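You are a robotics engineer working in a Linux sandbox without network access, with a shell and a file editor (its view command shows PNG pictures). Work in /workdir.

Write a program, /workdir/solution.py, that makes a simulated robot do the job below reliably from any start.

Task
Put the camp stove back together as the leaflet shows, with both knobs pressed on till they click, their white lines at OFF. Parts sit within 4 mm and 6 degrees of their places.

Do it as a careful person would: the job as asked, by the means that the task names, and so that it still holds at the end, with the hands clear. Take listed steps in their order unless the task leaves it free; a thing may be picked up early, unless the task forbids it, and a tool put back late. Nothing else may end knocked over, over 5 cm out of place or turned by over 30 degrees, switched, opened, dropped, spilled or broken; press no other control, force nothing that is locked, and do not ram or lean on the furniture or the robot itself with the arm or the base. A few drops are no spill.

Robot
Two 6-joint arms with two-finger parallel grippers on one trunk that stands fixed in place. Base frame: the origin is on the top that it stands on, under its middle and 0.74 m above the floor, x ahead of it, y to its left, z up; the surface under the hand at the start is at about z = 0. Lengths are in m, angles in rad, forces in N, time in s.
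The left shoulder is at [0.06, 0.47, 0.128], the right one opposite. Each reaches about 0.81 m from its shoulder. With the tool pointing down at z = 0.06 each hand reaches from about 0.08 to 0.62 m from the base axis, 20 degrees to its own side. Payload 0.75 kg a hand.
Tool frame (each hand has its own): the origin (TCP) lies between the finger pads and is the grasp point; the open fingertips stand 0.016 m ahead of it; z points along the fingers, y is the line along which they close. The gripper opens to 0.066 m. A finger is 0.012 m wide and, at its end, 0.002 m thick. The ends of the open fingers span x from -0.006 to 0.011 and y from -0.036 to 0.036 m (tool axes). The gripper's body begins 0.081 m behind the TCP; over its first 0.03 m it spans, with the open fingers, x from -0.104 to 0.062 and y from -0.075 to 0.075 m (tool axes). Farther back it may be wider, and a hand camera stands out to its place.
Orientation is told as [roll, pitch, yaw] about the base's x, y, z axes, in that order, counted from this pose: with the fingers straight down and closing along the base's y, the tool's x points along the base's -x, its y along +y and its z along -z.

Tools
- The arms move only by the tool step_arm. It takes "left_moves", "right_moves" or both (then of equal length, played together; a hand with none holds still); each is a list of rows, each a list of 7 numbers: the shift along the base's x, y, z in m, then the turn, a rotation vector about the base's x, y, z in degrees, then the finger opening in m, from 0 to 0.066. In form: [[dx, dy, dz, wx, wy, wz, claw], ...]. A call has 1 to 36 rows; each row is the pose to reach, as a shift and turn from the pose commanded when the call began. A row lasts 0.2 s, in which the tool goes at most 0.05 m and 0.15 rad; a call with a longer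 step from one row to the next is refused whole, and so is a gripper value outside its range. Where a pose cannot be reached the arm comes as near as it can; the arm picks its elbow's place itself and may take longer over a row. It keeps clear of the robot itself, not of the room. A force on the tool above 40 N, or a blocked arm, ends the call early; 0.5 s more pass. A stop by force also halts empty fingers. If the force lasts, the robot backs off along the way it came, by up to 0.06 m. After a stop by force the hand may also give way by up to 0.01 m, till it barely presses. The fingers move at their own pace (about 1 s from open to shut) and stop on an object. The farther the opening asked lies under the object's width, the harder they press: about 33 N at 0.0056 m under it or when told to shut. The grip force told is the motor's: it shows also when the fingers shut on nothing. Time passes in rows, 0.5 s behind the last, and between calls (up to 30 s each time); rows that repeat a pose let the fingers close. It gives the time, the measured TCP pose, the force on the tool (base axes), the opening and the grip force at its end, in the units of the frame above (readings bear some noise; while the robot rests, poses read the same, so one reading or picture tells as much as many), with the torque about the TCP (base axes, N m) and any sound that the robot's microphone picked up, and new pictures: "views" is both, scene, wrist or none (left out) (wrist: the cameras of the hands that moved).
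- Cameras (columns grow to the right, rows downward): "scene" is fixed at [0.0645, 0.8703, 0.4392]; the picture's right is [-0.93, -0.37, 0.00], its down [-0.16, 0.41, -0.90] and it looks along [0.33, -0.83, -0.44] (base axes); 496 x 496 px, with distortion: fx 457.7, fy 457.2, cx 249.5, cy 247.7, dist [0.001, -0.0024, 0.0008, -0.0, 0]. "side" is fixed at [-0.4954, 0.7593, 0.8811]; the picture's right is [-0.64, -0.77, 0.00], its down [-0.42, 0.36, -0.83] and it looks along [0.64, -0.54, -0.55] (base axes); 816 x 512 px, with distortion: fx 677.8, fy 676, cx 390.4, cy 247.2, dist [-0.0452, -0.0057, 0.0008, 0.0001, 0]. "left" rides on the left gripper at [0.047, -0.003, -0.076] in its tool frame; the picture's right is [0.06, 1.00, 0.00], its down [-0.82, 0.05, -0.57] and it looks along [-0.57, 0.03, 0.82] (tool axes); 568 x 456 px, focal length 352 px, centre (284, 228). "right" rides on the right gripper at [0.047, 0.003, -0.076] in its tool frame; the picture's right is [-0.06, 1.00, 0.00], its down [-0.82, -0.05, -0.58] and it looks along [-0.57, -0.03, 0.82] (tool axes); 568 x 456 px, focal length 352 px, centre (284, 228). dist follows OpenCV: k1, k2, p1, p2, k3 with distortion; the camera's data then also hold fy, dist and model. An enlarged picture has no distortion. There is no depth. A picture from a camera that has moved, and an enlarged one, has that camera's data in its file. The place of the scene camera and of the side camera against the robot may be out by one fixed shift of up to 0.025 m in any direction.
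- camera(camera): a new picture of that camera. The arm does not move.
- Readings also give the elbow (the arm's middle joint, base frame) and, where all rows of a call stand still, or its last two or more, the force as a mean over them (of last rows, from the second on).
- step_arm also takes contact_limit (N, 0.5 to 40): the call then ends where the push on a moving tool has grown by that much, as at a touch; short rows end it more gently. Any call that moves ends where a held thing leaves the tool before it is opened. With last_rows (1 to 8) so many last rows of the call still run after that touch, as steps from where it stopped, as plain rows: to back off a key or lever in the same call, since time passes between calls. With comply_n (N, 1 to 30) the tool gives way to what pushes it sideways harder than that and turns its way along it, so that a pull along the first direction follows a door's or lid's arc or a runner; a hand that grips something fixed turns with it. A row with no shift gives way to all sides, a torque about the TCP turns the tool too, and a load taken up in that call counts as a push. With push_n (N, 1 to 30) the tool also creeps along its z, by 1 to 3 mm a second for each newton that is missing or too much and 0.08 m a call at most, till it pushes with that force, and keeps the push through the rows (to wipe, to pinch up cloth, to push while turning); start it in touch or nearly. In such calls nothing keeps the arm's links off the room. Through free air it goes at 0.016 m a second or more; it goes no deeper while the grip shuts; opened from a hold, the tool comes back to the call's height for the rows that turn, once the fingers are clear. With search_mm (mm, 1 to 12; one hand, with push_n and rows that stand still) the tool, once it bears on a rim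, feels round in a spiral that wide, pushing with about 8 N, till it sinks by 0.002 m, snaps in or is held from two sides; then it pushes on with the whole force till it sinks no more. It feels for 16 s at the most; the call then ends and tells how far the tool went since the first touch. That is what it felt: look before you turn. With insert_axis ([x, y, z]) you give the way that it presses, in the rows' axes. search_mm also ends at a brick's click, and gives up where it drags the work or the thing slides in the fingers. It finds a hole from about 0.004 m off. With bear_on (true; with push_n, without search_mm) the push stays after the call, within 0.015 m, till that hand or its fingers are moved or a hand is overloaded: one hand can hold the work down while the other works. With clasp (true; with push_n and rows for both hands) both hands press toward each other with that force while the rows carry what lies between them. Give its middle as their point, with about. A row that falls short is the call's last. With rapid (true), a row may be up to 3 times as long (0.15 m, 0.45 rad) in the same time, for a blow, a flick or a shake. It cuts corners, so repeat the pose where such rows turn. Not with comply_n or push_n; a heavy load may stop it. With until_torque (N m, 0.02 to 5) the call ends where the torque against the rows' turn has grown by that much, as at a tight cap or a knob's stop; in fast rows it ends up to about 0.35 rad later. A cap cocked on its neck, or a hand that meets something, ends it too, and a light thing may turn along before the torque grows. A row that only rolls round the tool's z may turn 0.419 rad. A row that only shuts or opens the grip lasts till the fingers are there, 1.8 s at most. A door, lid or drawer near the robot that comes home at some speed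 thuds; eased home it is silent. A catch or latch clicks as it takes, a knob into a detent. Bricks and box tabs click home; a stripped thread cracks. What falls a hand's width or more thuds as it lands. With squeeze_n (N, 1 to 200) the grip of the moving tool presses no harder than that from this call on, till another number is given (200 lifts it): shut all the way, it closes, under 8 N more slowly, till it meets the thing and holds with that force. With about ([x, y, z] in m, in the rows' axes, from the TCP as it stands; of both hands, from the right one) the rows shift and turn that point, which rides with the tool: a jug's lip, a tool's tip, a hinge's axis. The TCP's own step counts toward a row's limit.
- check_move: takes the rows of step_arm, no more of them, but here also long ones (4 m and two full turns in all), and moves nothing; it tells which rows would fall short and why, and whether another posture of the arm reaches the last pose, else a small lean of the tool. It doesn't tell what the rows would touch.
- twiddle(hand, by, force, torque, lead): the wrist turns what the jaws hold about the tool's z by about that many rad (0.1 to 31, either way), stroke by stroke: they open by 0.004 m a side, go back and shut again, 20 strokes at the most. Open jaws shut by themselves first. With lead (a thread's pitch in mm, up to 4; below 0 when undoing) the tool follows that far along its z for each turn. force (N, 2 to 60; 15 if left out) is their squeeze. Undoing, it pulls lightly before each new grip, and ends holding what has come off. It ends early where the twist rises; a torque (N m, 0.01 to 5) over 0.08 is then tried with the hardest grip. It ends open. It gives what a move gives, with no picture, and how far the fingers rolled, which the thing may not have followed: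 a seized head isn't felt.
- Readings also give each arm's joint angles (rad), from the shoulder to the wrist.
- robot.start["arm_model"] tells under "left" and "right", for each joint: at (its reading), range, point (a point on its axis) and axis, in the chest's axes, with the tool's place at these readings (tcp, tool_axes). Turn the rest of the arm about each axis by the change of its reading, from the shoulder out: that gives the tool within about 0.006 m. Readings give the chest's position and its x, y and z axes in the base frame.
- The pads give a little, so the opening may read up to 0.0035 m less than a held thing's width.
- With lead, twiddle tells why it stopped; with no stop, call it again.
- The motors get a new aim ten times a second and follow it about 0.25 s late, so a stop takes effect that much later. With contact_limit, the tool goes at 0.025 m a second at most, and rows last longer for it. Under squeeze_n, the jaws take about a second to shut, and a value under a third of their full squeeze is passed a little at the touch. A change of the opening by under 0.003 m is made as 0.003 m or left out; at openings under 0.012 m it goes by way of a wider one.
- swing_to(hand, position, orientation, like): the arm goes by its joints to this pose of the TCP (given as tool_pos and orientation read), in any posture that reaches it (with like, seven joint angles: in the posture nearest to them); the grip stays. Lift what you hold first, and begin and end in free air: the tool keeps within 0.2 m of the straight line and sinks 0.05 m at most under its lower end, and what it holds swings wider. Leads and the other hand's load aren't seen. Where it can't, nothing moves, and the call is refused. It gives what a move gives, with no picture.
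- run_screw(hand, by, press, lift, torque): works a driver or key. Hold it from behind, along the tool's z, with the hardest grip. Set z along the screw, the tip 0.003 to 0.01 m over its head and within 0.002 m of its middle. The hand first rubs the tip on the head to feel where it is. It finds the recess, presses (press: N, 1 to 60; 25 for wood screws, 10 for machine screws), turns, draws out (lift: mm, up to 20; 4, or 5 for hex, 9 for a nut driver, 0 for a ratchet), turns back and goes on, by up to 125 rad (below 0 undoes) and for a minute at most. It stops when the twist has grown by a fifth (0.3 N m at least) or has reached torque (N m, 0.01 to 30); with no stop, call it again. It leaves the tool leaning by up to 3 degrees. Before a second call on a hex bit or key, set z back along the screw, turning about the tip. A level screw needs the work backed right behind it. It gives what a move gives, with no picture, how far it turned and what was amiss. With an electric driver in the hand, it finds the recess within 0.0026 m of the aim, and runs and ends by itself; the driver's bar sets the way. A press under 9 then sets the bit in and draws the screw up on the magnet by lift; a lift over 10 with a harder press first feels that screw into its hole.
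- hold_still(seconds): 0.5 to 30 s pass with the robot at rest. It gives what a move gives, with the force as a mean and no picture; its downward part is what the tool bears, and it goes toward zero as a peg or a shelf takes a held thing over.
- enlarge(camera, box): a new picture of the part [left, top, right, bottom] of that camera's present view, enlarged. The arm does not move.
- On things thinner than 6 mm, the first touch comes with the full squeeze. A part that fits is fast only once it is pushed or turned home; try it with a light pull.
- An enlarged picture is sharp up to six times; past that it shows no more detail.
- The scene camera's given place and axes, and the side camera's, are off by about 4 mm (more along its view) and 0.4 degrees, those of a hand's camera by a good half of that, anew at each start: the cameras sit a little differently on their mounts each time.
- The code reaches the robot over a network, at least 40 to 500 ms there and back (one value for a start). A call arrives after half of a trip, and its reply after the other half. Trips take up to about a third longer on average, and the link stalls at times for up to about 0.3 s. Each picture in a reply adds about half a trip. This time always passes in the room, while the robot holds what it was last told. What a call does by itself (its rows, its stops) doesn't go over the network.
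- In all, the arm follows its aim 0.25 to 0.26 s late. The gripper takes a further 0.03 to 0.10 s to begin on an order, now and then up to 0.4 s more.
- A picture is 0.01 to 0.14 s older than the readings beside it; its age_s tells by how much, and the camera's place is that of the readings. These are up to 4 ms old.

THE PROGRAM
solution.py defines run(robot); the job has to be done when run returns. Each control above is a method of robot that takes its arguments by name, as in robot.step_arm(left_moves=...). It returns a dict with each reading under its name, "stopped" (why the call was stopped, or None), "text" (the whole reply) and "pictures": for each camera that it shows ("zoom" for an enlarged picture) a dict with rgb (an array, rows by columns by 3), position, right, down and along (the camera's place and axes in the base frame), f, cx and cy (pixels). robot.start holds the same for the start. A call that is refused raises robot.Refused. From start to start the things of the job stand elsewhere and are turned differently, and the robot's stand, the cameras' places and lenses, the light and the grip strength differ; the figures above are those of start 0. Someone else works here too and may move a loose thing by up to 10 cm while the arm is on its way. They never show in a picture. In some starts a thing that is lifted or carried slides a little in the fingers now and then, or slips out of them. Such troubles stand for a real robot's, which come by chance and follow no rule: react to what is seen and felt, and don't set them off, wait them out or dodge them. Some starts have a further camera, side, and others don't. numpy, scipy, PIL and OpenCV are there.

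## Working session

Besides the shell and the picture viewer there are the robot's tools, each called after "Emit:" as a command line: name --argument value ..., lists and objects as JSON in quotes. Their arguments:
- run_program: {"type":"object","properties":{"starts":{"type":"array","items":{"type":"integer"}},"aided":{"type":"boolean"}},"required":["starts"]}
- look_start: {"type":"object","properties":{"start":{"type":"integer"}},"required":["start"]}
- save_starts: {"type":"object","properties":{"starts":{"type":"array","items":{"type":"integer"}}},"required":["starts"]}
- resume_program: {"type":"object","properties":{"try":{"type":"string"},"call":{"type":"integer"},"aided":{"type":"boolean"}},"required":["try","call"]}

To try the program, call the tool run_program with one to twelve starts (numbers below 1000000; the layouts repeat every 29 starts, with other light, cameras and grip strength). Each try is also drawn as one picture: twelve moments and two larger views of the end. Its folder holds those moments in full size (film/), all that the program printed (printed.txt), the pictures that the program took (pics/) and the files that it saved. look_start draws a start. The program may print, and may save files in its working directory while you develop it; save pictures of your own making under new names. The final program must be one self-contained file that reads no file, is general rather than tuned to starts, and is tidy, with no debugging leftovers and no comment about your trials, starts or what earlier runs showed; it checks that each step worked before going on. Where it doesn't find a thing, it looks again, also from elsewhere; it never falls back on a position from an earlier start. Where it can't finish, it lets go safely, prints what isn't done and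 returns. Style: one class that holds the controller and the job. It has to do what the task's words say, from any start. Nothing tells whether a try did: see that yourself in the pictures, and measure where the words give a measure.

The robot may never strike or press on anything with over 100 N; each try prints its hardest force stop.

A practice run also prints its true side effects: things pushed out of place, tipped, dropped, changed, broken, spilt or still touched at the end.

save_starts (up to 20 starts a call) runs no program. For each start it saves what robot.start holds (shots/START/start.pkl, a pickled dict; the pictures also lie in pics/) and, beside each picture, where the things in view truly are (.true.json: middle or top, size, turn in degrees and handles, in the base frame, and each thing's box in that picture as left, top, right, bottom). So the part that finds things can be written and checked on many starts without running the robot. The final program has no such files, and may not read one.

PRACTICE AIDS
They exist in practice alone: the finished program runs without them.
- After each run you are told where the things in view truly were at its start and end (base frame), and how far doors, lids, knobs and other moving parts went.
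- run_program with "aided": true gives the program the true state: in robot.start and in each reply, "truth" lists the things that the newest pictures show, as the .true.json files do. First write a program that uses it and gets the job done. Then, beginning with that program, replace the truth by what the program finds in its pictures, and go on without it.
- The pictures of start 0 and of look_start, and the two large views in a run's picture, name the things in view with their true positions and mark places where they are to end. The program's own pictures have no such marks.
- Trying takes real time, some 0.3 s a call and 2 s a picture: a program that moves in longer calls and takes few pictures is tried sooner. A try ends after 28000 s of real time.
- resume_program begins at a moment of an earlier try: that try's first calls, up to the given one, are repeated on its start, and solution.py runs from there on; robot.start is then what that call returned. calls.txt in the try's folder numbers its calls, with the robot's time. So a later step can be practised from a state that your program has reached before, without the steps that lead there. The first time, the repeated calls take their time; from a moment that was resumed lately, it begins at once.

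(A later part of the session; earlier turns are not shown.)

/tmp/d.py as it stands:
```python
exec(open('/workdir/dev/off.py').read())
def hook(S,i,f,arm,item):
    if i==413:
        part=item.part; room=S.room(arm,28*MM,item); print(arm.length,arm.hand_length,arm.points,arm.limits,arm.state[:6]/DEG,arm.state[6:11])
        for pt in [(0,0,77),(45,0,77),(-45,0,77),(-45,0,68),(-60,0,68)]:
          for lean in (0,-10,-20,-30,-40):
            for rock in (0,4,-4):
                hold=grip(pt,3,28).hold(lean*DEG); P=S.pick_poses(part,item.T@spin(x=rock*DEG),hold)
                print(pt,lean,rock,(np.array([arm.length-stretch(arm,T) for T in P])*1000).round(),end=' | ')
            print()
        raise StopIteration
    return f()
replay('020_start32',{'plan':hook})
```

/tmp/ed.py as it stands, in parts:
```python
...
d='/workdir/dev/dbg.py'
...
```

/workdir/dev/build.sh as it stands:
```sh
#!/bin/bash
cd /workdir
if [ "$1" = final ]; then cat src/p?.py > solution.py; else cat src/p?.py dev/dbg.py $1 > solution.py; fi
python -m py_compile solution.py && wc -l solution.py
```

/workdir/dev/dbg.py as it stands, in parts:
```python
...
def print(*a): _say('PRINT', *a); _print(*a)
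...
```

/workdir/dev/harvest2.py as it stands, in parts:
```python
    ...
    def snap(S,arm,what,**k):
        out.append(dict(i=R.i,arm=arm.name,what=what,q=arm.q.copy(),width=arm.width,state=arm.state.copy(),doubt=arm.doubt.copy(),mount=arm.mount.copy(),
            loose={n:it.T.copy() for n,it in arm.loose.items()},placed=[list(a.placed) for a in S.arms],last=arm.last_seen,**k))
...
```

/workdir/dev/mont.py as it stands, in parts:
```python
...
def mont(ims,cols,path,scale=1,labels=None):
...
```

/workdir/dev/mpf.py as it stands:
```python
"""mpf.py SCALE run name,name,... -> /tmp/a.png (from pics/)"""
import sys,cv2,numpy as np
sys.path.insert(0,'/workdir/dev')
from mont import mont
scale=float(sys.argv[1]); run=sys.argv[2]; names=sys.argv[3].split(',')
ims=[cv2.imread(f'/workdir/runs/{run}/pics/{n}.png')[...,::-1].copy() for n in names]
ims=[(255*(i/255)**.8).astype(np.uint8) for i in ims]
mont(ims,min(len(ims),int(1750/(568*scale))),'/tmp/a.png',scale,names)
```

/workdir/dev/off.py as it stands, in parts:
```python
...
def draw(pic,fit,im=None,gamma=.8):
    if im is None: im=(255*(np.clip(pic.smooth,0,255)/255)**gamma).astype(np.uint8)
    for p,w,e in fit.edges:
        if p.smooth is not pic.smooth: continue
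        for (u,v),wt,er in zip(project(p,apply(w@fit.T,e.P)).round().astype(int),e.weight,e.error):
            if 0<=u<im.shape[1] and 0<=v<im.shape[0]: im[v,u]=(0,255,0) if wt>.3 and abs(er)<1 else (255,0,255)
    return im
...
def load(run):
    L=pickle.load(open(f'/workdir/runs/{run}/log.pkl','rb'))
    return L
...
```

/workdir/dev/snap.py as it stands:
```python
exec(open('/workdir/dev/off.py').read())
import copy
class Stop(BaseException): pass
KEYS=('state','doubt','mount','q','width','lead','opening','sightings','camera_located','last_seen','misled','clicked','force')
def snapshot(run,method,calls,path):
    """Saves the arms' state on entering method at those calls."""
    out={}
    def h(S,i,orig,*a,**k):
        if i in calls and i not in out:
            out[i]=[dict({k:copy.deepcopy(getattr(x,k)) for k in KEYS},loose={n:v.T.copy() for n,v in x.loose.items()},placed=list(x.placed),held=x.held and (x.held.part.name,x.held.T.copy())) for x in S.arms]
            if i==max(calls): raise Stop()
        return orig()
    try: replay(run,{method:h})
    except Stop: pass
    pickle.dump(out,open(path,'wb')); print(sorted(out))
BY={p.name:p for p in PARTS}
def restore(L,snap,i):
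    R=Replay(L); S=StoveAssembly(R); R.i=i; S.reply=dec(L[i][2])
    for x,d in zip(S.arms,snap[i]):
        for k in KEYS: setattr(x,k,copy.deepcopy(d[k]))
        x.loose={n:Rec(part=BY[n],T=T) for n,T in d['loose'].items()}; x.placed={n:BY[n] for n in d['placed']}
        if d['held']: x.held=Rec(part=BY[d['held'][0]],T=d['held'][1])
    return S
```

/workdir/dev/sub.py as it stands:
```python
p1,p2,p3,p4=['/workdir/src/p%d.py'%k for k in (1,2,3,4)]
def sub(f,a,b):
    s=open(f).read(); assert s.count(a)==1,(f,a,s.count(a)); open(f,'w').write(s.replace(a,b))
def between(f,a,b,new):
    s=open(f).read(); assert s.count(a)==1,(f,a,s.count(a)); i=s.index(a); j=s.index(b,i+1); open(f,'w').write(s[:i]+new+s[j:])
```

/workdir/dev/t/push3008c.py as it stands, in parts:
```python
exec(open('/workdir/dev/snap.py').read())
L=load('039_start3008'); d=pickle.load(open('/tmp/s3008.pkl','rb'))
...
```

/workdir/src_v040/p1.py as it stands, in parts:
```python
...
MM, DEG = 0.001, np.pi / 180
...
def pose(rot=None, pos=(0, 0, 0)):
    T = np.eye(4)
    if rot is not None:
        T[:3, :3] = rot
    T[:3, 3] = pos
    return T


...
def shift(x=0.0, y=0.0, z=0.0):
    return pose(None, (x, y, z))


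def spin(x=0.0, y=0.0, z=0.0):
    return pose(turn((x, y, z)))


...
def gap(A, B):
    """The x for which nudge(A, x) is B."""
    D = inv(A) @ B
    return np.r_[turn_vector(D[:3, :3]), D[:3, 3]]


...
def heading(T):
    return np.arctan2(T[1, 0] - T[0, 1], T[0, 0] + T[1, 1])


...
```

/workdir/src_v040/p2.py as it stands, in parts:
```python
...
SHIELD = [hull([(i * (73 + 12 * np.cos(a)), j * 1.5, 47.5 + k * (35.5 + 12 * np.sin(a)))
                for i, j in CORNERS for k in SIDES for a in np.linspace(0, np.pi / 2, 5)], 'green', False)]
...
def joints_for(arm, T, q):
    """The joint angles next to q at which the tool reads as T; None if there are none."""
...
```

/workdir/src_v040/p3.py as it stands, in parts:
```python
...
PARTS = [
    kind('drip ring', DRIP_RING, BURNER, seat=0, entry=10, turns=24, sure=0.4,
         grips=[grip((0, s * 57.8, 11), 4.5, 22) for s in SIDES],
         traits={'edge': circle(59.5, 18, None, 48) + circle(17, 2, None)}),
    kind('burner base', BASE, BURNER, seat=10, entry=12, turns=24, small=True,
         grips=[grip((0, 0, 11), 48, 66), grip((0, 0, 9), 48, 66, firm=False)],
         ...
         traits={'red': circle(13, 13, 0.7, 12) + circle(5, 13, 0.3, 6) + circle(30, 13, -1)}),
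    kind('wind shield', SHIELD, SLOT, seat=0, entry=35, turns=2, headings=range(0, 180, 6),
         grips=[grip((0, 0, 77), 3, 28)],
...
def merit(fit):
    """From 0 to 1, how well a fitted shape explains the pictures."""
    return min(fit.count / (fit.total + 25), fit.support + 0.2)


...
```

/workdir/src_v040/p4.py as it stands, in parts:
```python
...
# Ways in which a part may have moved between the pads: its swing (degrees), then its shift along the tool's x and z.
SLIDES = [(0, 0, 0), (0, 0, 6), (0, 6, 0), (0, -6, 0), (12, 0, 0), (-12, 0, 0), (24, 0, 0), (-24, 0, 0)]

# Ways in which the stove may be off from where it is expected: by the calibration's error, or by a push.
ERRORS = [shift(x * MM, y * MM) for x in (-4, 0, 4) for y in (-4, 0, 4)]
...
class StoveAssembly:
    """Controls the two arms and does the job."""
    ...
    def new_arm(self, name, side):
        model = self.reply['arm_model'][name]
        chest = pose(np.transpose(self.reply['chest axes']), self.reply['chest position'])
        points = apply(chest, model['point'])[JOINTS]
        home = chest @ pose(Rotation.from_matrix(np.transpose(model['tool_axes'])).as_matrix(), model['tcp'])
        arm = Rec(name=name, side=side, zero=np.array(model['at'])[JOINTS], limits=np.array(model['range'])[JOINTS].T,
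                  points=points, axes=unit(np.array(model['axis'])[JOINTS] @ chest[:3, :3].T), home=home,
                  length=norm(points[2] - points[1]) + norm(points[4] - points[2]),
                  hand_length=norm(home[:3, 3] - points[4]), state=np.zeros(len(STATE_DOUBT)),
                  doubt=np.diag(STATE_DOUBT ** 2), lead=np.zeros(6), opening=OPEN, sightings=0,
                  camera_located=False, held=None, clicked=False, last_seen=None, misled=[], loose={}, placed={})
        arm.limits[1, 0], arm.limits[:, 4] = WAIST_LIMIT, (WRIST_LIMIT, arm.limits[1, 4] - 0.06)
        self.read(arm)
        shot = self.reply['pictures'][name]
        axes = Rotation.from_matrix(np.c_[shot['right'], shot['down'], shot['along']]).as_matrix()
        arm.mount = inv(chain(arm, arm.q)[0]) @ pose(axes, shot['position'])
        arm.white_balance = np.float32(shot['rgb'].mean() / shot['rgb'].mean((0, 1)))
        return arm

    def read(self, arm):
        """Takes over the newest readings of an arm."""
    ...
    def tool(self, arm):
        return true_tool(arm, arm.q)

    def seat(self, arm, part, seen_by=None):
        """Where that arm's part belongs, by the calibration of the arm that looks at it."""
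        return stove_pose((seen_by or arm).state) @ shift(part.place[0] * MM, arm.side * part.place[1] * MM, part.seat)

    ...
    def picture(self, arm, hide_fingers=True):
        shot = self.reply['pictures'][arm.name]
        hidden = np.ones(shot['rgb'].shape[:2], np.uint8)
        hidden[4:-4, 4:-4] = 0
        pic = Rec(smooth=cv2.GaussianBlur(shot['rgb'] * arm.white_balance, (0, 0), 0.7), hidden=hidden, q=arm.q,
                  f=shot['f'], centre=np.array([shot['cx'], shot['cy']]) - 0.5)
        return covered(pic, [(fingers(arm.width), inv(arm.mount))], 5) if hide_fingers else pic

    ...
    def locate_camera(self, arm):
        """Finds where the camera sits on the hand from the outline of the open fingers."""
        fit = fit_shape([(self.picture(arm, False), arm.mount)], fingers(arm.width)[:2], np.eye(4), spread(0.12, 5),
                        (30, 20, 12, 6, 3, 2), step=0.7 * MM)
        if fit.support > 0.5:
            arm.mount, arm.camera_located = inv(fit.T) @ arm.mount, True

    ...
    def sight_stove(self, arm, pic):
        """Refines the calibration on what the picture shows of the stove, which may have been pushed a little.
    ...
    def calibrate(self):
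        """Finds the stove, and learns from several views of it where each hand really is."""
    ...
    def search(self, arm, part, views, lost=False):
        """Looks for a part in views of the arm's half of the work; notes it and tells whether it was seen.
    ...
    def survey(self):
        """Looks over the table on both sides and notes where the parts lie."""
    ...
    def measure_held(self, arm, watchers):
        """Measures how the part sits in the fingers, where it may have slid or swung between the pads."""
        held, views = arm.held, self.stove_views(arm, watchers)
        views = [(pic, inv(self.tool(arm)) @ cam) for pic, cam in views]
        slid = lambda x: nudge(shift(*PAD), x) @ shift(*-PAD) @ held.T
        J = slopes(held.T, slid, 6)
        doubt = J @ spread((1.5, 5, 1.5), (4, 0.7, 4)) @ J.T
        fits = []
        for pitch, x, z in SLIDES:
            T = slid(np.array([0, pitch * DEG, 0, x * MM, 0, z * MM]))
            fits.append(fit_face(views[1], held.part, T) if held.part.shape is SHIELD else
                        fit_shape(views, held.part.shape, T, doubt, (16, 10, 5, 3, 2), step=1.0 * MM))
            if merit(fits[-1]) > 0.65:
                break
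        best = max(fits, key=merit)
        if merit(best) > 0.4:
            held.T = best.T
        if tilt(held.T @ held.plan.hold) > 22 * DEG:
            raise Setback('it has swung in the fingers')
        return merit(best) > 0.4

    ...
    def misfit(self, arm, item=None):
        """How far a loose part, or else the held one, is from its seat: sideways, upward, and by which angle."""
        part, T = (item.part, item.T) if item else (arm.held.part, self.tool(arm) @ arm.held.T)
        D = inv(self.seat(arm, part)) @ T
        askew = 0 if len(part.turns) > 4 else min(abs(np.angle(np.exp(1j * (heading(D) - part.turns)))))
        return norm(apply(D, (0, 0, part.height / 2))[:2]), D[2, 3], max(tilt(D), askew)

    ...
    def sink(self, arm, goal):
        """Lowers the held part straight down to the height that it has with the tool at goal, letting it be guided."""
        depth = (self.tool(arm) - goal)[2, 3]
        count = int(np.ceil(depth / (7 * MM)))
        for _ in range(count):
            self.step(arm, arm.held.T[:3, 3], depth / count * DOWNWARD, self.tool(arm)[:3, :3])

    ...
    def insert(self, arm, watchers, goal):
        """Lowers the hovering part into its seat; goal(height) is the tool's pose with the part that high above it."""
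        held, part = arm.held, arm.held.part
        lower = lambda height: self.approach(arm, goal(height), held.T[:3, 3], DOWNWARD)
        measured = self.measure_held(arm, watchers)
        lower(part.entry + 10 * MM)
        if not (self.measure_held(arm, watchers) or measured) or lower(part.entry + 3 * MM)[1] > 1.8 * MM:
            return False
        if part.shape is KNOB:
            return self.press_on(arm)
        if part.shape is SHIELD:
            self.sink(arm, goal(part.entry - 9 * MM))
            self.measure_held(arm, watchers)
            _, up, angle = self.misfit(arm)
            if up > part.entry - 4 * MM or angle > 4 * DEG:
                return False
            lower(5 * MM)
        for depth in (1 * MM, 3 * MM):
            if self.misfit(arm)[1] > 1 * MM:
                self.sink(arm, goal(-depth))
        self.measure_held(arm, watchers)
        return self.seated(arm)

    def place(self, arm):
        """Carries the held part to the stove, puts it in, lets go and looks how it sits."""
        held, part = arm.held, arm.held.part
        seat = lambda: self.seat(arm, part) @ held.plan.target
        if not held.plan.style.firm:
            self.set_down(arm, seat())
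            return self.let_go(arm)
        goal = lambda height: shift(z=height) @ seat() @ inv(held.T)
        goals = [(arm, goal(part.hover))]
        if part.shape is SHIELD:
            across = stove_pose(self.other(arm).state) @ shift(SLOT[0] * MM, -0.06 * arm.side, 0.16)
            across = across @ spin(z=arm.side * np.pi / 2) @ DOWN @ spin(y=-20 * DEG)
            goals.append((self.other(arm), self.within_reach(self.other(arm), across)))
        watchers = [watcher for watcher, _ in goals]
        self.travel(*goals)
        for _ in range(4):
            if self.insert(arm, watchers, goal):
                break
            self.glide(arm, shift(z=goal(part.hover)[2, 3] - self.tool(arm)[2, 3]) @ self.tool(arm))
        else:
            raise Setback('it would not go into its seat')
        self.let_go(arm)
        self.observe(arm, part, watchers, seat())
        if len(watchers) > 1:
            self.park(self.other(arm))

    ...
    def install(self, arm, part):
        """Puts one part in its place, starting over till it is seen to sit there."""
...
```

View /workdir/runs/040_start3015/film.png

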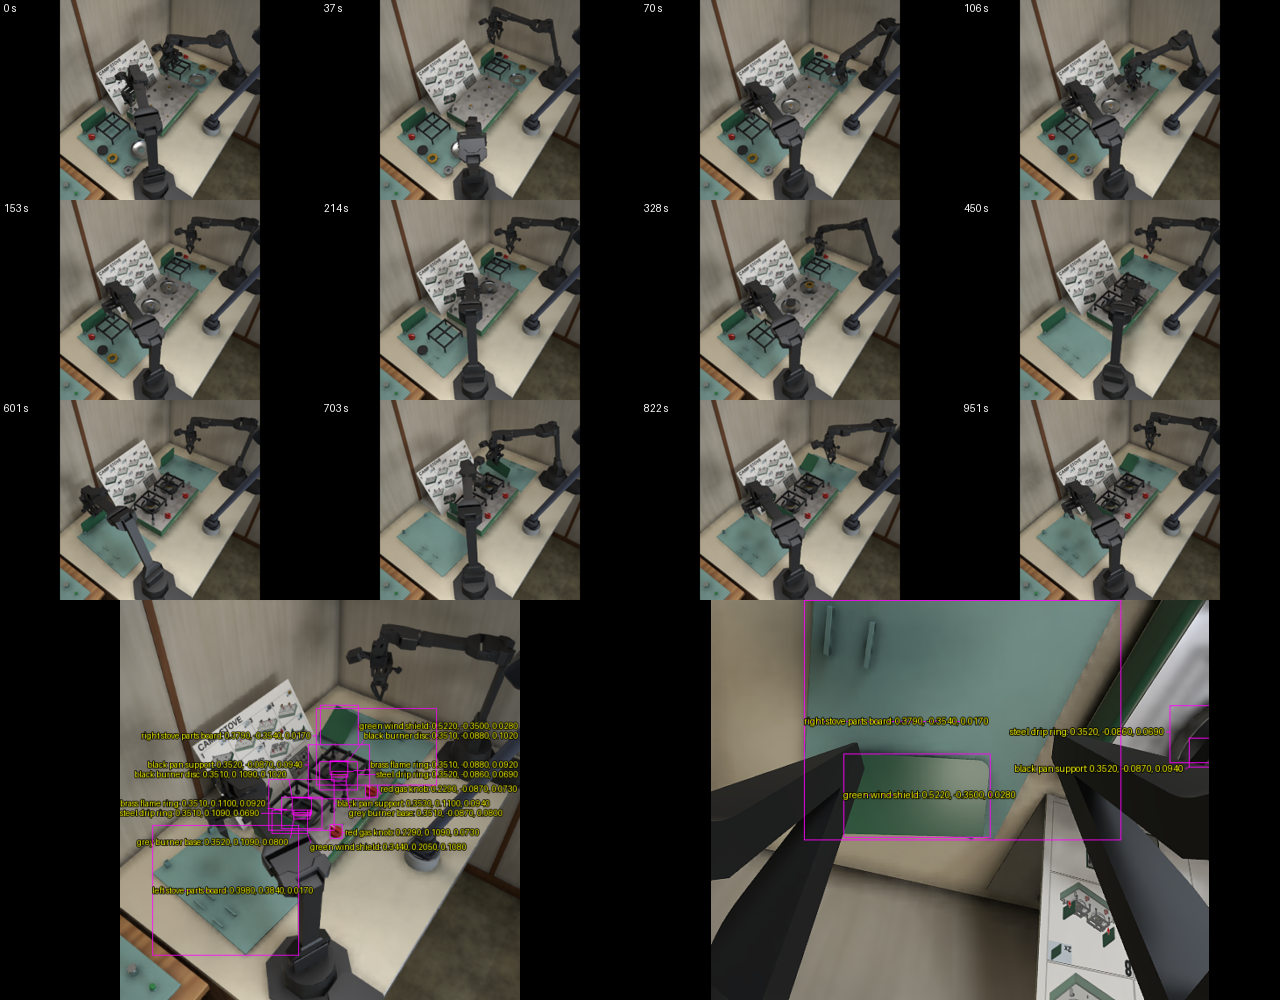

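```bash
cd /workdir; python dev/mpf.py 0.75 040_start3015 563_left,563_right,568_left,568_right,579_left,579_right,588_left,588_right,590_left,590_right,595_left,595_right,600_left,600_right,609_left,609_right; sed -n 85,256p src/p4.py | grep -v "^$" | sed -n 105,175p
```

```text
            path = [q for leg in legs for q in leg] or [end]
            routes.append((min(spare(true_tool(arm, q)) for q in path), path))
            if routes[-1][0] >= 0:
                break
        return max(routes, key=lambda route: route[0])[1]
    def travel(self, *goals):
        """Brings arms, given as (arm, tool pose), to their goals."""
        self.drive([(arm, self.route(arm, goal)) for arm, goal in goals])
    def glide(self, arm, goal):
        self.drive([(arm, self.straight(arm, goal))])
    def step(self, arm, point, move, rot):
        """Shifts a point that rides with the tool by a small move, and turns the tool toward the orientation rot.
        Joints that would first have to take up their play are spared where a slight lean does as well."""
        riding = lambda x: true_tool(arm, arm.q + x) @ shift(*point)
        now, before = riding(0), arm.q
        error, J = gap(now, pose(rot, now[:3, 3] + move)), slopes(now, riding, 6)
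        weights = np.repeat([0.015 * (1 + (norm(error[:3]) / DEG) ** 4), 1], 3) ** 2
        change = np.linalg.solve(J, error)
        for _ in range(2):
            slack = 1.5 * (PLAY - np.sign(change) * arm.lead)
            change = np.linalg.solve(J.T * weights @ J + np.diag(slack ** 2), J.T * weights @ error)
        self.drive([(arm, [before + change])])
        arm.lead = np.where(abs(arm.q - before) > 0.004, np.sign(arm.q - before) * PLAY, arm.lead)
    def approach(self, arm, goal, point, way):
        """Brings the tool to goal along a direction, in ever shorter steps that each take out the sideways error of a
        point that rides with it. Returns how far that point is left short, and how far aside."""
        def errors():
            error = apply(goal, point) - apply(self.tool(arm), point)
            return error @ way, error - (error @ way) * way
        ahead, aside = errors()
        allowance = max(ahead, 0) + 20 * MM
        for _ in range(16):
            if ahead < 1 * MM and (norm(aside) < 1 * MM or ahead < -2 * MM) or allowance < 0:
                break
            stride = ahead / np.ceil(ahead / np.clip(0.5 * ahead, 4.5 * MM, 25 * MM)) if ahead > 1 * MM else 0
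            self.step(arm, point, aside + stride * way, goal[:3, :3])
            (ahead, aside), allowance = errors(), allowance - max(stride, norm(aside))
            if -arm.force @ way > BLOCKED:
                break
        return ahead, norm(aside)
    def set_fingers(self, arm, opening):
        arm.opening = opening
        self.drive([(arm, [arm.q])])
    def let_go(self, arm):
        """Opens the fingers a little, draws them back from the thing and lifts the hand."""
        arm.held = None
        self.set_fingers(arm, min(OPEN, arm.width + 15 * MM))
        if self.tool(arm)[2, 3] < 0.19:
```

View /tmp/a.png

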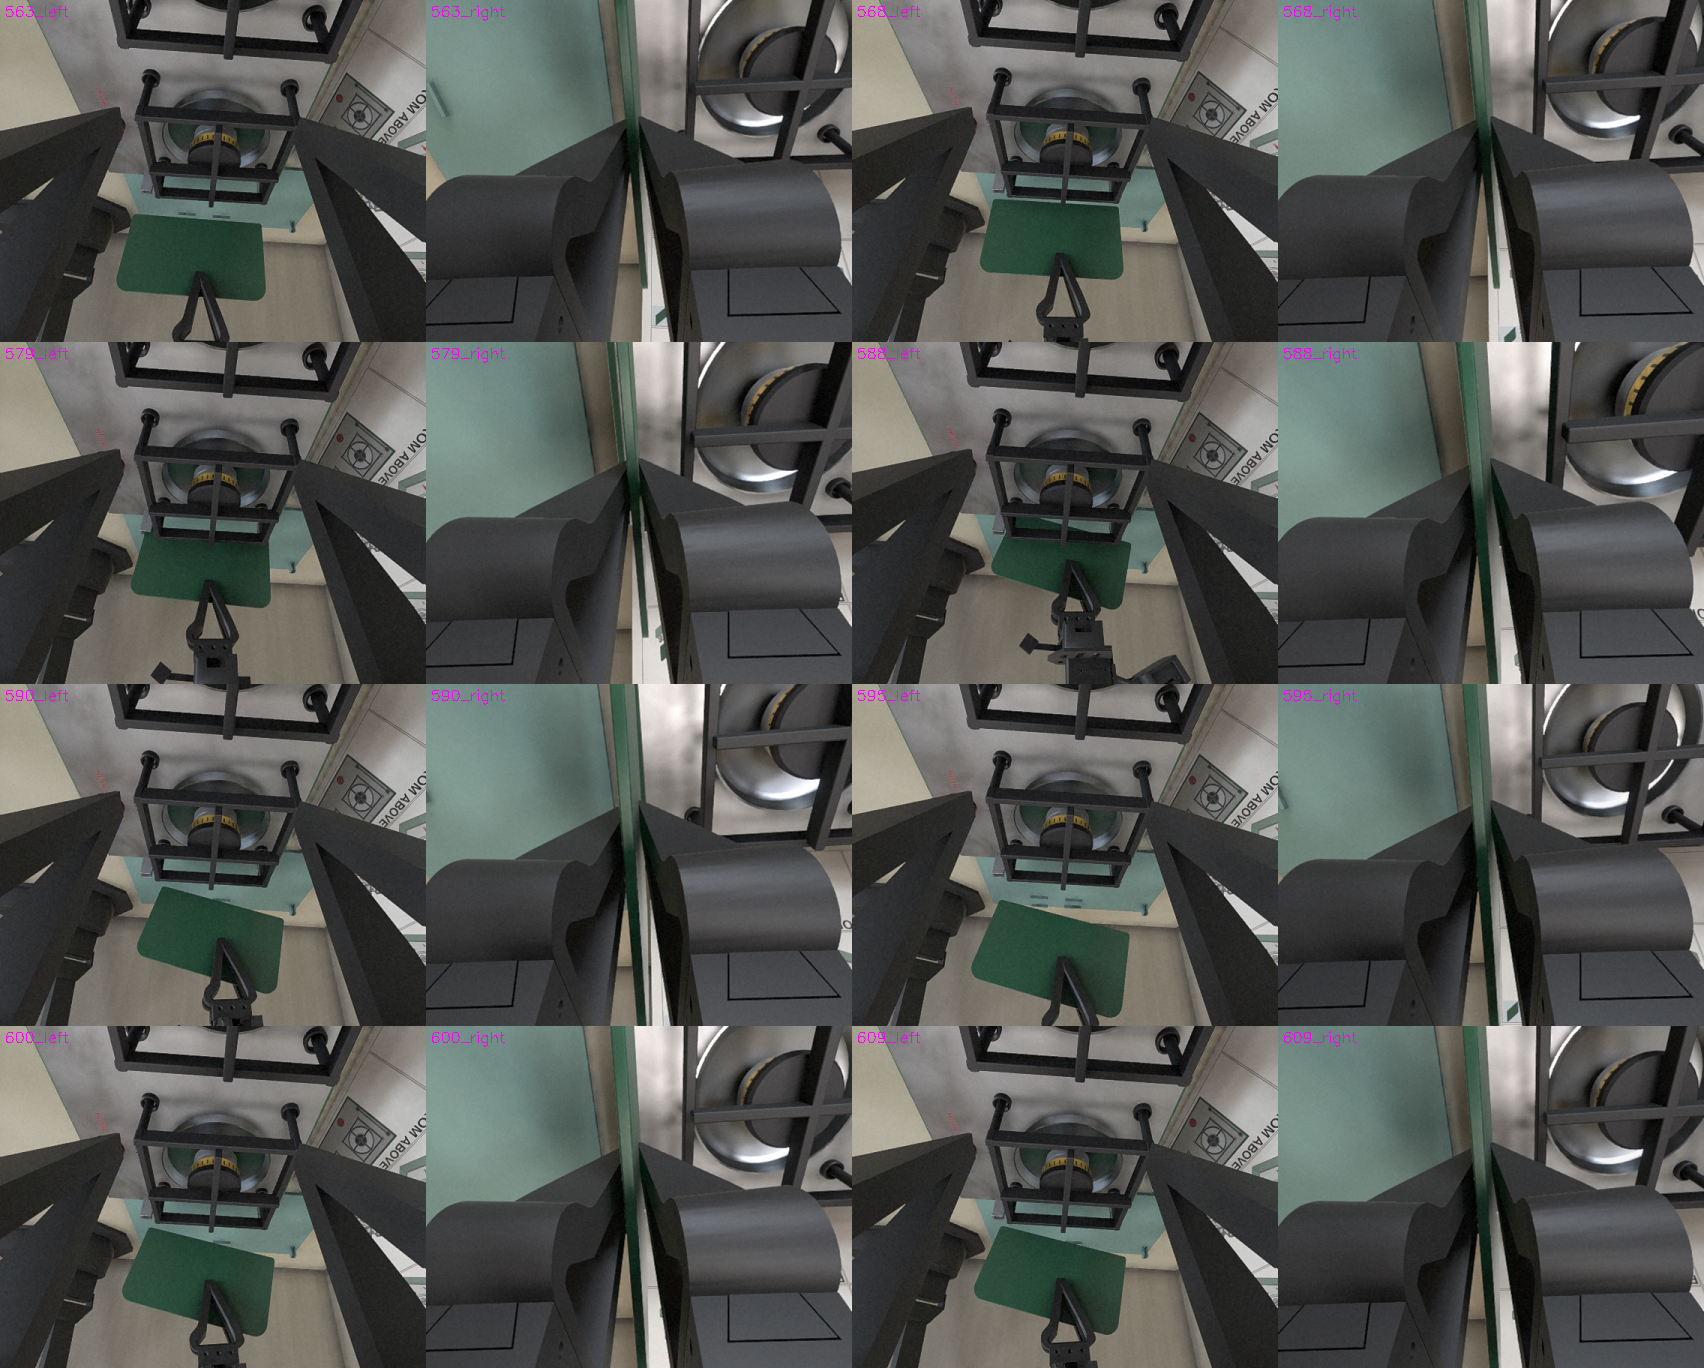

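Emit:
save_starts --starts '[3015]'

```text
shots/3015: start.pkl, pics/000_scene.true.json, pics/000_right.true.json, pics/000_left.true.json, pics/000_side.true.json
```

```bash
cd /workdir; cat > dev/t/sh3015.py <<'EOF'
exec(open('/workdir/dev/snap.py').read())
D='/workdir/runs/040_start3015/pics/'
st=pickle.load(open('/workdir/shots/3015/start.pkl','rb'))
S=StoveAssembly(Rec(start=st)); m0={a.name:a.mount.copy() for a in S.arms}
def put(n,arms):
    S.reply={'pictures':{}}
    for a in arms:
        j=json.load(open(f'{D}{n}_{a.name}.json')); j['rgb']=cv2.imread(f'{D}{n}_{a.name}.png')[...,::-1]; S.reply['pictures'][a.name]=j
        cam=pose(Rotation.from_matrix(np.c_[j['right'],j['down'],j['along']]).as_matrix(),j['position']); T=cam@inv(m0[a.name])
        q=joints_for(a,T,a.q); a.q=q if q is not None else joints_for(a,T,None)
for a in S.arms: S.locate_camera(a)
both=sorted(f[-12:-9] for f in glob.glob(D+'*_left.png') if os.path.exists(f.replace('_left','_right')))
for k,n in enumerate(both[1:9]):
    put(n,S.arms); print(n,[(S.find_stove if k<3 else S.sight_stove)(a,S.picture(a)) for a in S.arms])
Lf,R=S.arms; part=BY['wind shield']
for a in S.arms: a.placed={p.name:p for p in PARTS[:-1]}
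for n in ('481','489'):
    put(n,[R]); R.width=.066; print(n,S.sight_stove(R,S.picture(R)))
Lf.placed[part.name]=part; R.width=.0023; S.look=lambda *a:[S.picture(x) for x in a]
put('563',S.arms); cands=[]
for S_ in (spin(z=0),spin(z=np.pi)):
    hold=part.grips[0].hold(0); T=S.tool(R)@inv(hold); cands.append(hold)
hold=part.grips[0].hold(0); R.held=Rec(part=part,T=inv(hold),plan=Rec(hold=hold))
ff=fit_face; seen=[]
def fit_face(*a): f=ff(*a); seen.append(f); return f
ims=[]; names=['563','568','579','588','590','593','595','600','602','609']
for n in names:
    put(n,S.arms); seen.clear(); t=time.time()
    try: r=S.measure_held(R,[R,Lf])
    except Setback as e: r=str(e)
    b=max(seen,key=merit); G=gap(S.seat(R,part)@spin(z=np.pi*(abs(heading(S.tool(R)@R.held.T))>1.6)),S.tool(R)@R.held.T)
    print(n,r,len(seen),'m %.2f'%merit(b),'in hand',(gap(inv(hold),R.held.T)/np.r_[[DEG]*3,[MM]*3]).round(1),'off',(G/np.r_[[DEG]*3,[MM]*3]).round(1),'%.1fs'%(time.time()-t))
    if b.edges: ims.append(draw(b.edges[0][0],b)[130:440,110:440])
mont(ims,5,'/tmp/a.png',1,names)
EOF
python dev/t/sh3015.py 2>&1 | tail -30
```

```text
002 [True, True]
005 [True, True]
007 [True, True]
010 [True, True]
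012 [True, True]
015 [False, False]
017 [False, False]
020 [True, True]
481 False
489 True
563 True 1 m 0.91 in hand [ 0.  -2.1  0.  -6.4  0.   5.2] off [-3.2 -1.  -0.3 -7.4 -4.4 66.5] 0.1s
568 True 1 m 0.89 in hand [ 0.  -2.1  0.  -6.7  0.   5. ] off [ 0.4 -0.2  0.1 -0.1 -0.2 45.7] 0.1s
579 True 1 m 0.91 in hand [ 0.  -5.5  0.  -2.4  0.   4.4] off [ 0.  -3.1  0.3  3.3  2.4 27.9] 0.1s
588 False 8 m 0.39 in hand [ 0.  -5.5  0.  -2.4  0.   4.4] off [ 1.1 -2.5 -0.3 13.4  0.5 -1.1] 0.1s
590 False 8 m 0.37 in hand [ 0.  -5.5  0.  -2.4  0.   4.4] off [ -1.9  -0.8  -1.1  16.5 -11.6  42.9] 0.2s
593 False 8 m 0.40 in hand [ 0.  -5.5  0.  -2.4  0.   4.4] off [-0.6  0.1 -0.7  2.3 -2.4 36.8] 0.2s
595 False 8 m 0.33 in hand [ 0.  -5.5  0.  -2.4  0.   4.4] off [-0.5  0.1 -0.5  2.6 -1.6 67.6] 0.2s
600 False 8 m 0.37 in hand [ 0.  -5.5  0.  -2.4  0.   4.4] off [-0.3  0.3 -0.1  0.2 -0.6 46. ] 0.2s
602 False 8 m 0.34 in hand [ 0.  -5.5  0.  -2.4  0.   4.4] off [-0.2  0.1 -0.4  1.2  0.2 67. ] 0.2s
609 False 8 m 0.38 in hand [ 0.  -5.5  0.  -2.4  0.   4.4] off [-0.2  0.2 -0.2 -0.1 -0.7 43.6] 0.2s
```

```bash
cd /workdir; cat > /tmp/stat.py <<'EOF'
import glob,re,numpy as np
rows=[];fail=0;n=0
for f in sorted(glob.glob('/workdir/runs/0[23]*/trace.txt')):
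    if int(f.split('/')[-2][:3])<24: continue
    on=False;seq=[]
    for l in open(f):
        if ' plan ' in l: on='wind shield' in l; seq=[]
        if on and 'measure_held' in l and 'off rot' in l:
            m=re.search(r'm([\d.]+) .*off rot\[(.*?)\] pos\[(.*?)\]',l); seq.append([float(m[1])]+[float(x) for x in (m[2]+' '+m[3]).split()])
        if on and ('FAILED' in l or 'DONE' in l):
            n+=1
            if 'FAILED' in l: fail+=1; print(f.split('/')[-2],np.array(seq).round(1).tolist())
            elif len(seq)==4: rows.append(seq)
            seq=[]
rows=np.array(rows); np.set_printoptions(precision=2,suppress=True,linewidth=200); print(n,fail,rows.shape)
for k in (1,2,3): print(k,'\n',np.percentile(rows[:,k],[0,5,50,95,100],axis=0))
EOF
python /tmp/stat.py | cut -c1-260
```

```text
024_start54 [[0.9, 2.5, 1.3, 0.1, -6.3, 4.3, 64.3], [0.8, -0.2, -0.8, -0.1, -0.9, 0.3, 43.1]]
025_start71 [[0.9, 3.5, 0.9, 0.0, -6.6, 3.6, 64.6], [0.9, -0.4, -0.9, 0.2, 0.2, 0.2, 44.6], [0.9, 0.3, 0.8, 0.1, -0.1, -3.3, 31.8]]
026_start86 [[0.9, -3.2, 0.4, -0.1, -14.9, -1.0, 77.8], [0.9, 0.8, -0.5, 0.2, 0.1, 0.5, 45.4], [0.9, 0.1, -0.8, 0.3, 3.6, 3.3, 31.2]]
035_start2014 [[0.1, 2.6, 0.5, -0.0, -0.8, 2.7, 56.9], [0.1, -0.5, -0.2, -0.2, -0.1, -0.1, 45.4]]
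035_start2021 [[0.9, -3.0, 0.6, -0.1, -2.2, -1.8, 67.1], [0.9, 0.6, -0.4, -0.1, -0.4, -0.1, 44.0]]
036_start2014 [[0.9, -3.3, 1.4, -0.0, -8.9, -4.4, 70.6], [0.9, 0.6, -0.5, 0.2, -0.1, 0.8, 45.3]]
113 6 (95, 4, 7)
1 
 [[ 0.14 -0.8  -0.9  -0.4  -1.8  -1.9  39.2 ]
 [ 0.86 -0.5  -0.63 -0.3  -1.03 -1.1  41.37]
 [ 0.89 -0.1  -0.3   0.   -0.1  -0.1  44.4 ]
 [ 0.9   0.5   0.33  0.4   0.73  0.7  45.6 ]
 [ 0.91  0.9   1.2   0.5   3.    0.9  48.5 ]]
2 
 [[ 0.13 -1.   -1.   -0.5  -1.2  -1.4  22.6 ]
 [ 0.84 -0.8  -0.9  -0.4  -0.93 -1.1  24.67]
 [ 0.89  0.   -0.4   0.   -0.4   0.   26.5 ]
 [ 0.9   0.8   0.9   0.4   0.93  1.1  28.32]
 [ 0.91  1.2   1.3   0.5   1.3   1.6  29.6 ]]
3 
 [[ 0.13 -1.4  -1.3  -0.4  -1.   -1.2  -3.1 ]
 [ 0.71 -0.63 -0.8  -0.3  -0.9  -1.   -2.6 ]
 [ 0.83  0.    0.    0.    0.2   0.   -1.3 ]
 [ 0.85  0.6   0.63  0.3   1.73  0.83  0.13]
 [ 0.85  0.7   0.8   0.4   2.4   1.    1.4 ]]
```

```bash
cd /workdir; cat > /tmp/e.py <<'EOF'
exec(open('/workdir/dev/sub.py').read())
sub(p4, """(24, 0, 0), (-24, 0, 0)]
""", """(24, 0, 0), (-24, 0, 0)]
LONG_SLIDES = [(swing, x, z) for z in (0, -12, -24) for swing in (0, 8, -8, 16, -16) for x in (0, 12, -12)]
""")
sub(p4, """        for pitch, x, z in SLIDES:
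            T = slid(np.array([0, pitch * DEG, 0, x * MM, 0, z * MM]))
""", """        for swing, x, z in LONG_SLIDES if held.part.shape is SHIELD else SLIDES:
            T = slid(np.array([0, swing * DEG, 0, x * MM, 0, z * MM]))
""")
sub(p4, "LONG_SLIDES = [(swing, x, z) for z in (0, -12, -24) for swing in (0, 8, -8, 16, -16) for x in (0, 12, -12)]",
        "SHIELD_SLIDES = SLIDES + [(swing, x, z) for z in (0, -12, -24) for swing in (0, 8, -8, 16, -16) for x in (0, 12, -12)]")
sub(p4, "in LONG_SLIDES if held", "in SHIELD_SLIDES if held")
sub(p4, """            self.sink(arm, goal(part.entry - 9 * MM))
            self.measure_held(arm, watchers)
            _, up, angle = self.misfit(arm)
            if up > part.entry - 4 * MM or angle > 4 * DEG:
                return False
""", """            for height in (part.entry - 9 * MM, part.entry - 18 * MM):
                self.sink(arm, goal(height))
                self.measure_held(arm, watchers)
                _, up, angle = self.misfit(arm)
                if up > height + 5 * MM or angle > 2.8 * DEG:
                    return False
""")
sub(p4, """        for _ in range(4):
            if self.insert""", """        for _ in range(8 if part.shape is SHIELD else 4):
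            if self.insert""")
EOF
python /tmp/e.py; awk 'length>120{print FILENAME": "FNR": "length}' src/p?.py; python dev/t/sh3015.py 2>&1 | tail -10
```

```text
563 True 1 m 0.91 in hand [ 0.  -2.1  0.  -6.4  0.   5.2] off [-3.2 -1.  -0.3 -7.4 -4.4 66.5] 0.1s
568 True 1 m 0.89 in hand [ 0.  -2.1  0.  -6.7  0.   5. ] off [ 0.4 -0.2  0.1 -0.1 -0.2 45.7] 0.1s
579 True 1 m 0.91 in hand [ 0.  -5.5  0.  -2.4  0.   4.4] off [ 0.  -3.1  0.3  3.3  2.4 27.9] 0.1s
588 True 16 m 0.88 in hand [  0.  -16.7   0.    4.1   0.   23. ] off [  1.1 -13.7  -0.4  20.9   0.1  17.2] 0.2s
590 True 1 m 0.90 in hand [  0.  -17.5   0.    4.8   0.   23.9] off [ -2.  -12.8  -0.9  25.3 -11.2  61.8] 0.1s
593 True 1 m 0.91 in hand [  0.  -17.5   0.    4.6   0.   23.7] off [ -0.7 -11.9  -0.6  11.1  -2.3  55.4] 0.1s
595 True 1 m 0.88 in hand [  0.  -17.5   0.    4.5   0.   23.7] off [ -0.6 -11.9  -0.5  11.3  -1.5  86.2] 0.1s
600 True 1 m 0.90 in hand [  0.  -17.5   0.    4.7   0.   23.8] off [ -0.3 -11.7  -0.1   9.2  -0.5  64.6] 0.1s
602 True 1 m 0.88 in hand [  0.  -17.4   0.    4.2   0.   23.8] off [ -0.2 -11.8  -0.3   9.6   0.2  85.7] 0.1s
609 True 1 m 0.90 in hand [  0.  -17.5   0.    4.3   0.   23.6] off [ -0.2 -11.8  -0.1   8.5  -0.6  62.1] 0.1s
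```

View /tmp/a.png

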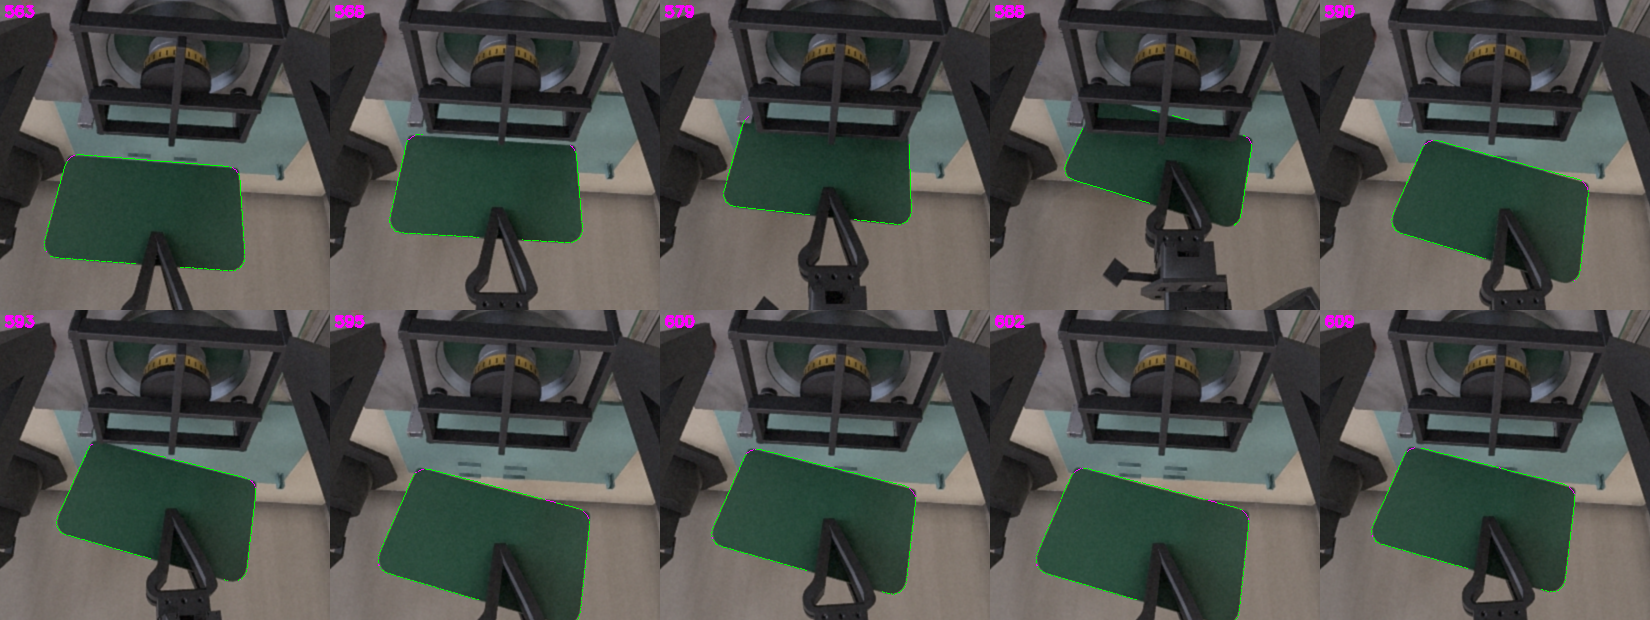

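```bash
cd /workdir; cat > dev/x_skew.py <<'EOF'
_ins = StoveAssembly.insert; _first = set()
def _ins2(self, arm, watchers, goal):
    if arm.name not in _first:
        _first.add(arm.name); held = arm.held
        skew = shift(*held.T[:3, 3]) @ (spin(z=2.5 * DEG) @ shift(y=3.5 * MM * arm.side)) @ shift(*-held.T[:3, 3])
        return _ins(self, arm, watchers, lambda h: goal(h) @ skew)
    return _ins(self, arm, watchers, goal)
StoveAssembly.insert = _ins2
def _job(robot):
    S = StoveAssembly(robot); S.calibrate(); S.survey()
    for a in S.arms: S.install(a, PARTS[-1])
EOF
dev/build.sh dev/x_skew.py
```

```text
1703 solution.py
```

Emit:
run_program --starts '[3015,3014,3019]'

```text
start 3015: the program ran to its end; ended at 169 s after 135 calls; force stops 0; side effects: none; picture: runs/042_start3015/film.png
truly, at the start (base frame, m): steel drip ring middle [0.235, 0.35, 0.017], turned -49.0 degrees; grey burner base middle [0.215, 0.484, 0.018], turned -167.0 degrees; brass flame ring middle [0.325, 0.48, 0.019], turned -95.0 degrees; black burner disc middle [0.405, 0.474, 0.018], turned -95.0 degrees; black pan support middle [0.448, 0.34, 0.042], turned -95.0 degrees; green wind shield middle [0.563, 0.37, 0.056], turned -5.0 degrees; steel drip ring middle [0.264, -0.309, 0.017], turned -90.0 degrees; grey burner base middle [0.219, -0.444, 0.018], turned -90.0 degrees; brass flame ring middle [0.299, -0.444, 0.019], turned -90.0 degrees; black burner disc middle [0.532, -0.493, 0.008], turned -80.0 degrees; black pan support middle [0.434, -0.314, 0.042], turned -90.0 degrees; green wind shield middle [0.546, -0.354, 0.056], turned 0.0 degrees; red gas knob middle [0.516, 0.446, 0.021], turned 116.0 degrees; red gas knob middle [0.467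, -0.49, 0.018], turned 96.0 degrees; green camp stove middle [0.324, 0.011, 0.048], turned -90.0 degrees; left stove parts board middle [0.392, 0.384, 0.017], turned -95.0 degrees
truly, at the end (base frame, m): steel drip ring middle [0.285, 0.344, 0.017], turned -49.0 degrees; grey burner base middle [0.263, 0.478, 0.018], turned -167.0 degrees; brass flame ring middle [0.373, 0.476, 0.019], turned -94.0 degrees; black burner disc middle [0.453, 0.469, 0.018], turned -94.0 degrees; black pan support middle [0.498, 0.336, 0.042], turned -95.0 degrees; green wind shield middle [0.344, 0.205, 0.108], turned 90.0 degrees; steel drip ring middle [0.314, -0.309, 0.017], turned -90.0 degrees; grey burner base middle [0.269, -0.444, 0.018], turned -90.0 degrees; brass flame ring middle [0.349, -0.444, 0.019], turned -90.0 degrees; black burner disc middle [0.544, -0.493, 0.008], turned -106.0 degrees; black pan support middle [0.483, -0.314, 0.042], turned -90.0 degrees; green wind shield middle [0.343, -0.183, 0.108], turned -90.0 degrees; red gas knob middle [0.564, 0.443, 0.021], turned 116.0 degrees; red gas knob middle [0.497, -0.496, 0.017], turned 42.0 degrees; right stove parts board middle [0.424, -0.354, 0.017], turned -90.0 degrees; left stove parts board middle [0.441, 0.38, 0.017], turned -94.0 degrees

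start 3014: the program ran to its end; ended at 261 s after 209 calls; force stops 0; side effects: none; picture: runs/042_start3014/film.png
truly, at the start (base frame, m): steel drip ring middle [0.276, 0.271, 0.017], turned -9.0 degrees; grey burner base middle [0.247, 0.405, 0.018], turned 34.0 degrees; brass flame ring middle [0.356, 0.419, 0.019], turned -92.0 degrees; black burner disc middle [0.436, 0.417, 0.018], turned -92.0 degrees; black pan support middle [0.487, 0.285, 0.042], turned -92.0 degrees; green wind shield middle [0.6, 0.321, 0.056], turned -2.0 degrees; steel drip ring middle [0.321, -0.356, 0.017], turned -90.0 degrees; grey burner base middle [0.13, -0.258, 0.01], turned -129.0 degrees; brass flame ring middle [0.357, -0.491, 0.019], turned -90.0 degrees; black burner disc middle [0.492, -0.498, 0.016], turned 120.0 degrees; black pan support middle [0.491, -0.36, 0.042], turned -90.0 degrees; green wind shield middle [0.604, -0.399, 0.056], turned 0.0 degrees; red gas knob middle [0.516, 0.414, 0.021], turned -92.0 degrees; red gas knob middle [0.576, -0.538, 0.017], turned -128.0 degrees; green camp stove middle [0.374, -0.039, 0.048], turned -90.0 degrees; left stove parts board middle [0.428, 0.327, 0.017], turned -92.0 degrees
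truly, at the end (base frame, m): steel drip ring middle [0.276, 0.271, 0.017], turned -9.0 degrees; grey burner base middle [0.247, 0.405, 0.018], turned 34.0 degrees; brass flame ring middle [0.356, 0.419, 0.019], turned -92.0 degrees; black burner disc middle [0.436, 0.417, 0.018], turned -92.0 degrees; black pan support middle [0.486, 0.285, 0.042], turned -92.0 degrees; green wind shield middle [0.6, 0.321, 0.056], turned -2.0 degrees; steel drip ring middle [0.321, -0.356, 0.017], turned -90.0 degrees; grey burner base middle [0.13, -0.258, 0.01], turned -129.0 degrees; brass flame ring middle [0.357, -0.491, 0.019], turned -90.0 degrees; black burner disc middle [0.492, -0.498, 0.016], turned 120.0 degrees; black pan support middle [0.491, -0.36, 0.042], turned -90.0 degrees; green wind shield middle [0.604, -0.399, 0.056], turned 0.0 degrees; red gas knob middle [0.516, 0.414, 0.021], turned -92.0 degrees; red gas knob middle [0.576, -0.538, 0.017], turned -128.0 degrees; right stove parts board middle [0.432, -0.4, 0.017], turned -90.0 degrees; left stove parts board middle [0.428, 0.327, 0.017], turned -92.0 degrees
Setback with the left wind shield: there is no room to take it
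Setback with the left wind shield: there is no room to take it
Setback with the left wind shield: there is no room to take it
Setback with the left wind shield: there is no room to take it
Setback with the left wind shield: there is no room to take it
Setback with the left wind shield: there is no room to take it
Setback with the left wind shield: there is no room to take it
Setback with the left wind shield: there is no room to take it
Setback with the left wind shield: there is no room to take it
Setback with the left wind shield: there is no room to take it
Setback with the left wind shield: there is no room to take it
Setback with the left wind shield: there is no room to take it
Setback with the left wind shield: there is no room to take it
Setback with the left wind shield: there is no room to take it
Setback with the left wind shield: there is no room to take it
Traceback (most recent call last):
  File "solution.py", line 1689, in run
    try: _job(robot)
         ~~~~^^^^^^^
  File "solution.py", line 1703, in _job
    for a in S.arms: S.install(a, PARTS[-1])
                     ~~~~~~~~~^^^^^^^^^^^^^^
  File "solution.py", line 1653, in g
    try: r = f(self, *a, **k)
             ~^^^^^^^^^^^^^^^
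  File "solution.py", line 1583, in install
    raise Setback(f'the {arm.name} {part.name} could not be put in its place')
<run_path>.Setback: the left wind shield could not be put in its place

start 3019: the program ran to its end; ended at 273 s after 224 calls; force stops 0; side effects: none; picture: runs/042_start3019/film.png
truly, at the start (base frame, m): steel drip ring middle [0.259, 0.319, 0.017], turned 167.0 degrees; grey burner base middle [0.251, 0.446, 0.018], turned -47.0 degrees; brass flame ring middle [0.324, 0.475, 0.019], turned -82.0 degrees; black burner disc middle [0.403, 0.485, 0.018], turned -82.0 degrees; black pan support middle [0.474, 0.363, 0.042], turned -82.0 degrees; green wind shield middle [0.58, 0.418, 0.056], turned 8.0 degrees; steel drip ring middle [0.336, -0.315, 0.017], turned -87.0 degrees; grey burner base middle [0.176, -0.238, 0.01], turned 20.0 degrees; brass flame ring middle [0.331, -0.462, 0.017], turned 49.0 degrees; black burner disc middle [0.458, -0.444, 0.018], turned -87.0 degrees; black pan support middle [0.506, -0.311, 0.042], turned -87.0 degrees; green wind shield middle [0.62, -0.346, 0.056], turned 3.0 degrees; red gas knob middle [0.474, 0.476, 0.021], turned 171.0 degrees; red gas knob middle [0.558, -0.454, 0.021], turned 118.0 degrees; green camp stove middle [0.374, 0.011, 0.048], turned -90.0 degrees; left stove parts board middle [0.41, 0.395, 0.017], turned -82.0 degrees
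truly, at the end (base frame, m): steel drip ring middle [0.314, 0.326, 0.017], turned 166.0 degrees; grey burner base middle [0.305, 0.453, 0.018], turned -47.0 degrees; brass flame ring middle [0.378, 0.482, 0.019], turned -82.0 degrees; black burner disc middle [0.458, 0.492, 0.018], turned -82.0 degrees; black pan support middle [0.529, 0.371, 0.042], turned -83.0 degrees; green wind shield middle [0.394, 0.204, 0.108], turned 90.0 degrees; steel drip ring middle [0.336, -0.315, 0.017], turned -87.0 degrees; grey burner base middle [0.176, -0.238, 0.01], turned 20.0 degrees; brass flame ring middle [0.331, -0.462, 0.017], turned 49.0 degrees; black burner disc middle [0.458, -0.444, 0.018], turned -87.0 degrees; black pan support middle [0.453, -0.313, 0.042], turned -87.0 degrees; green wind shield middle [0.393, -0.181, 0.108], turned -90.0 degrees; red gas knob middle [0.528, 0.484, 0.021], turned 171.0 degrees; red gas knob middle [0.558, -0.454, 0.021], turned 118.0 degrees; right stove parts board middle [0.449, -0.354, 0.017], turned -87.0 degrees; left stove parts board middle [0.465, 0.403, 0.017], turned -82.0 degrees
Setback with the right wind shield: there is no room to take it
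Setback with the right wind shield: there is no room to take it
Setback with the right wind shield: there is no room to take it
Setback with the right wind shield: there is no room to take it
Setback with the right wind shield: there is no room to take it
Setback with the right wind shield: there is no room to take it
Setback with the right wind shield: there is no room to take it
Setback with the right wind shield: it is not where it was
```

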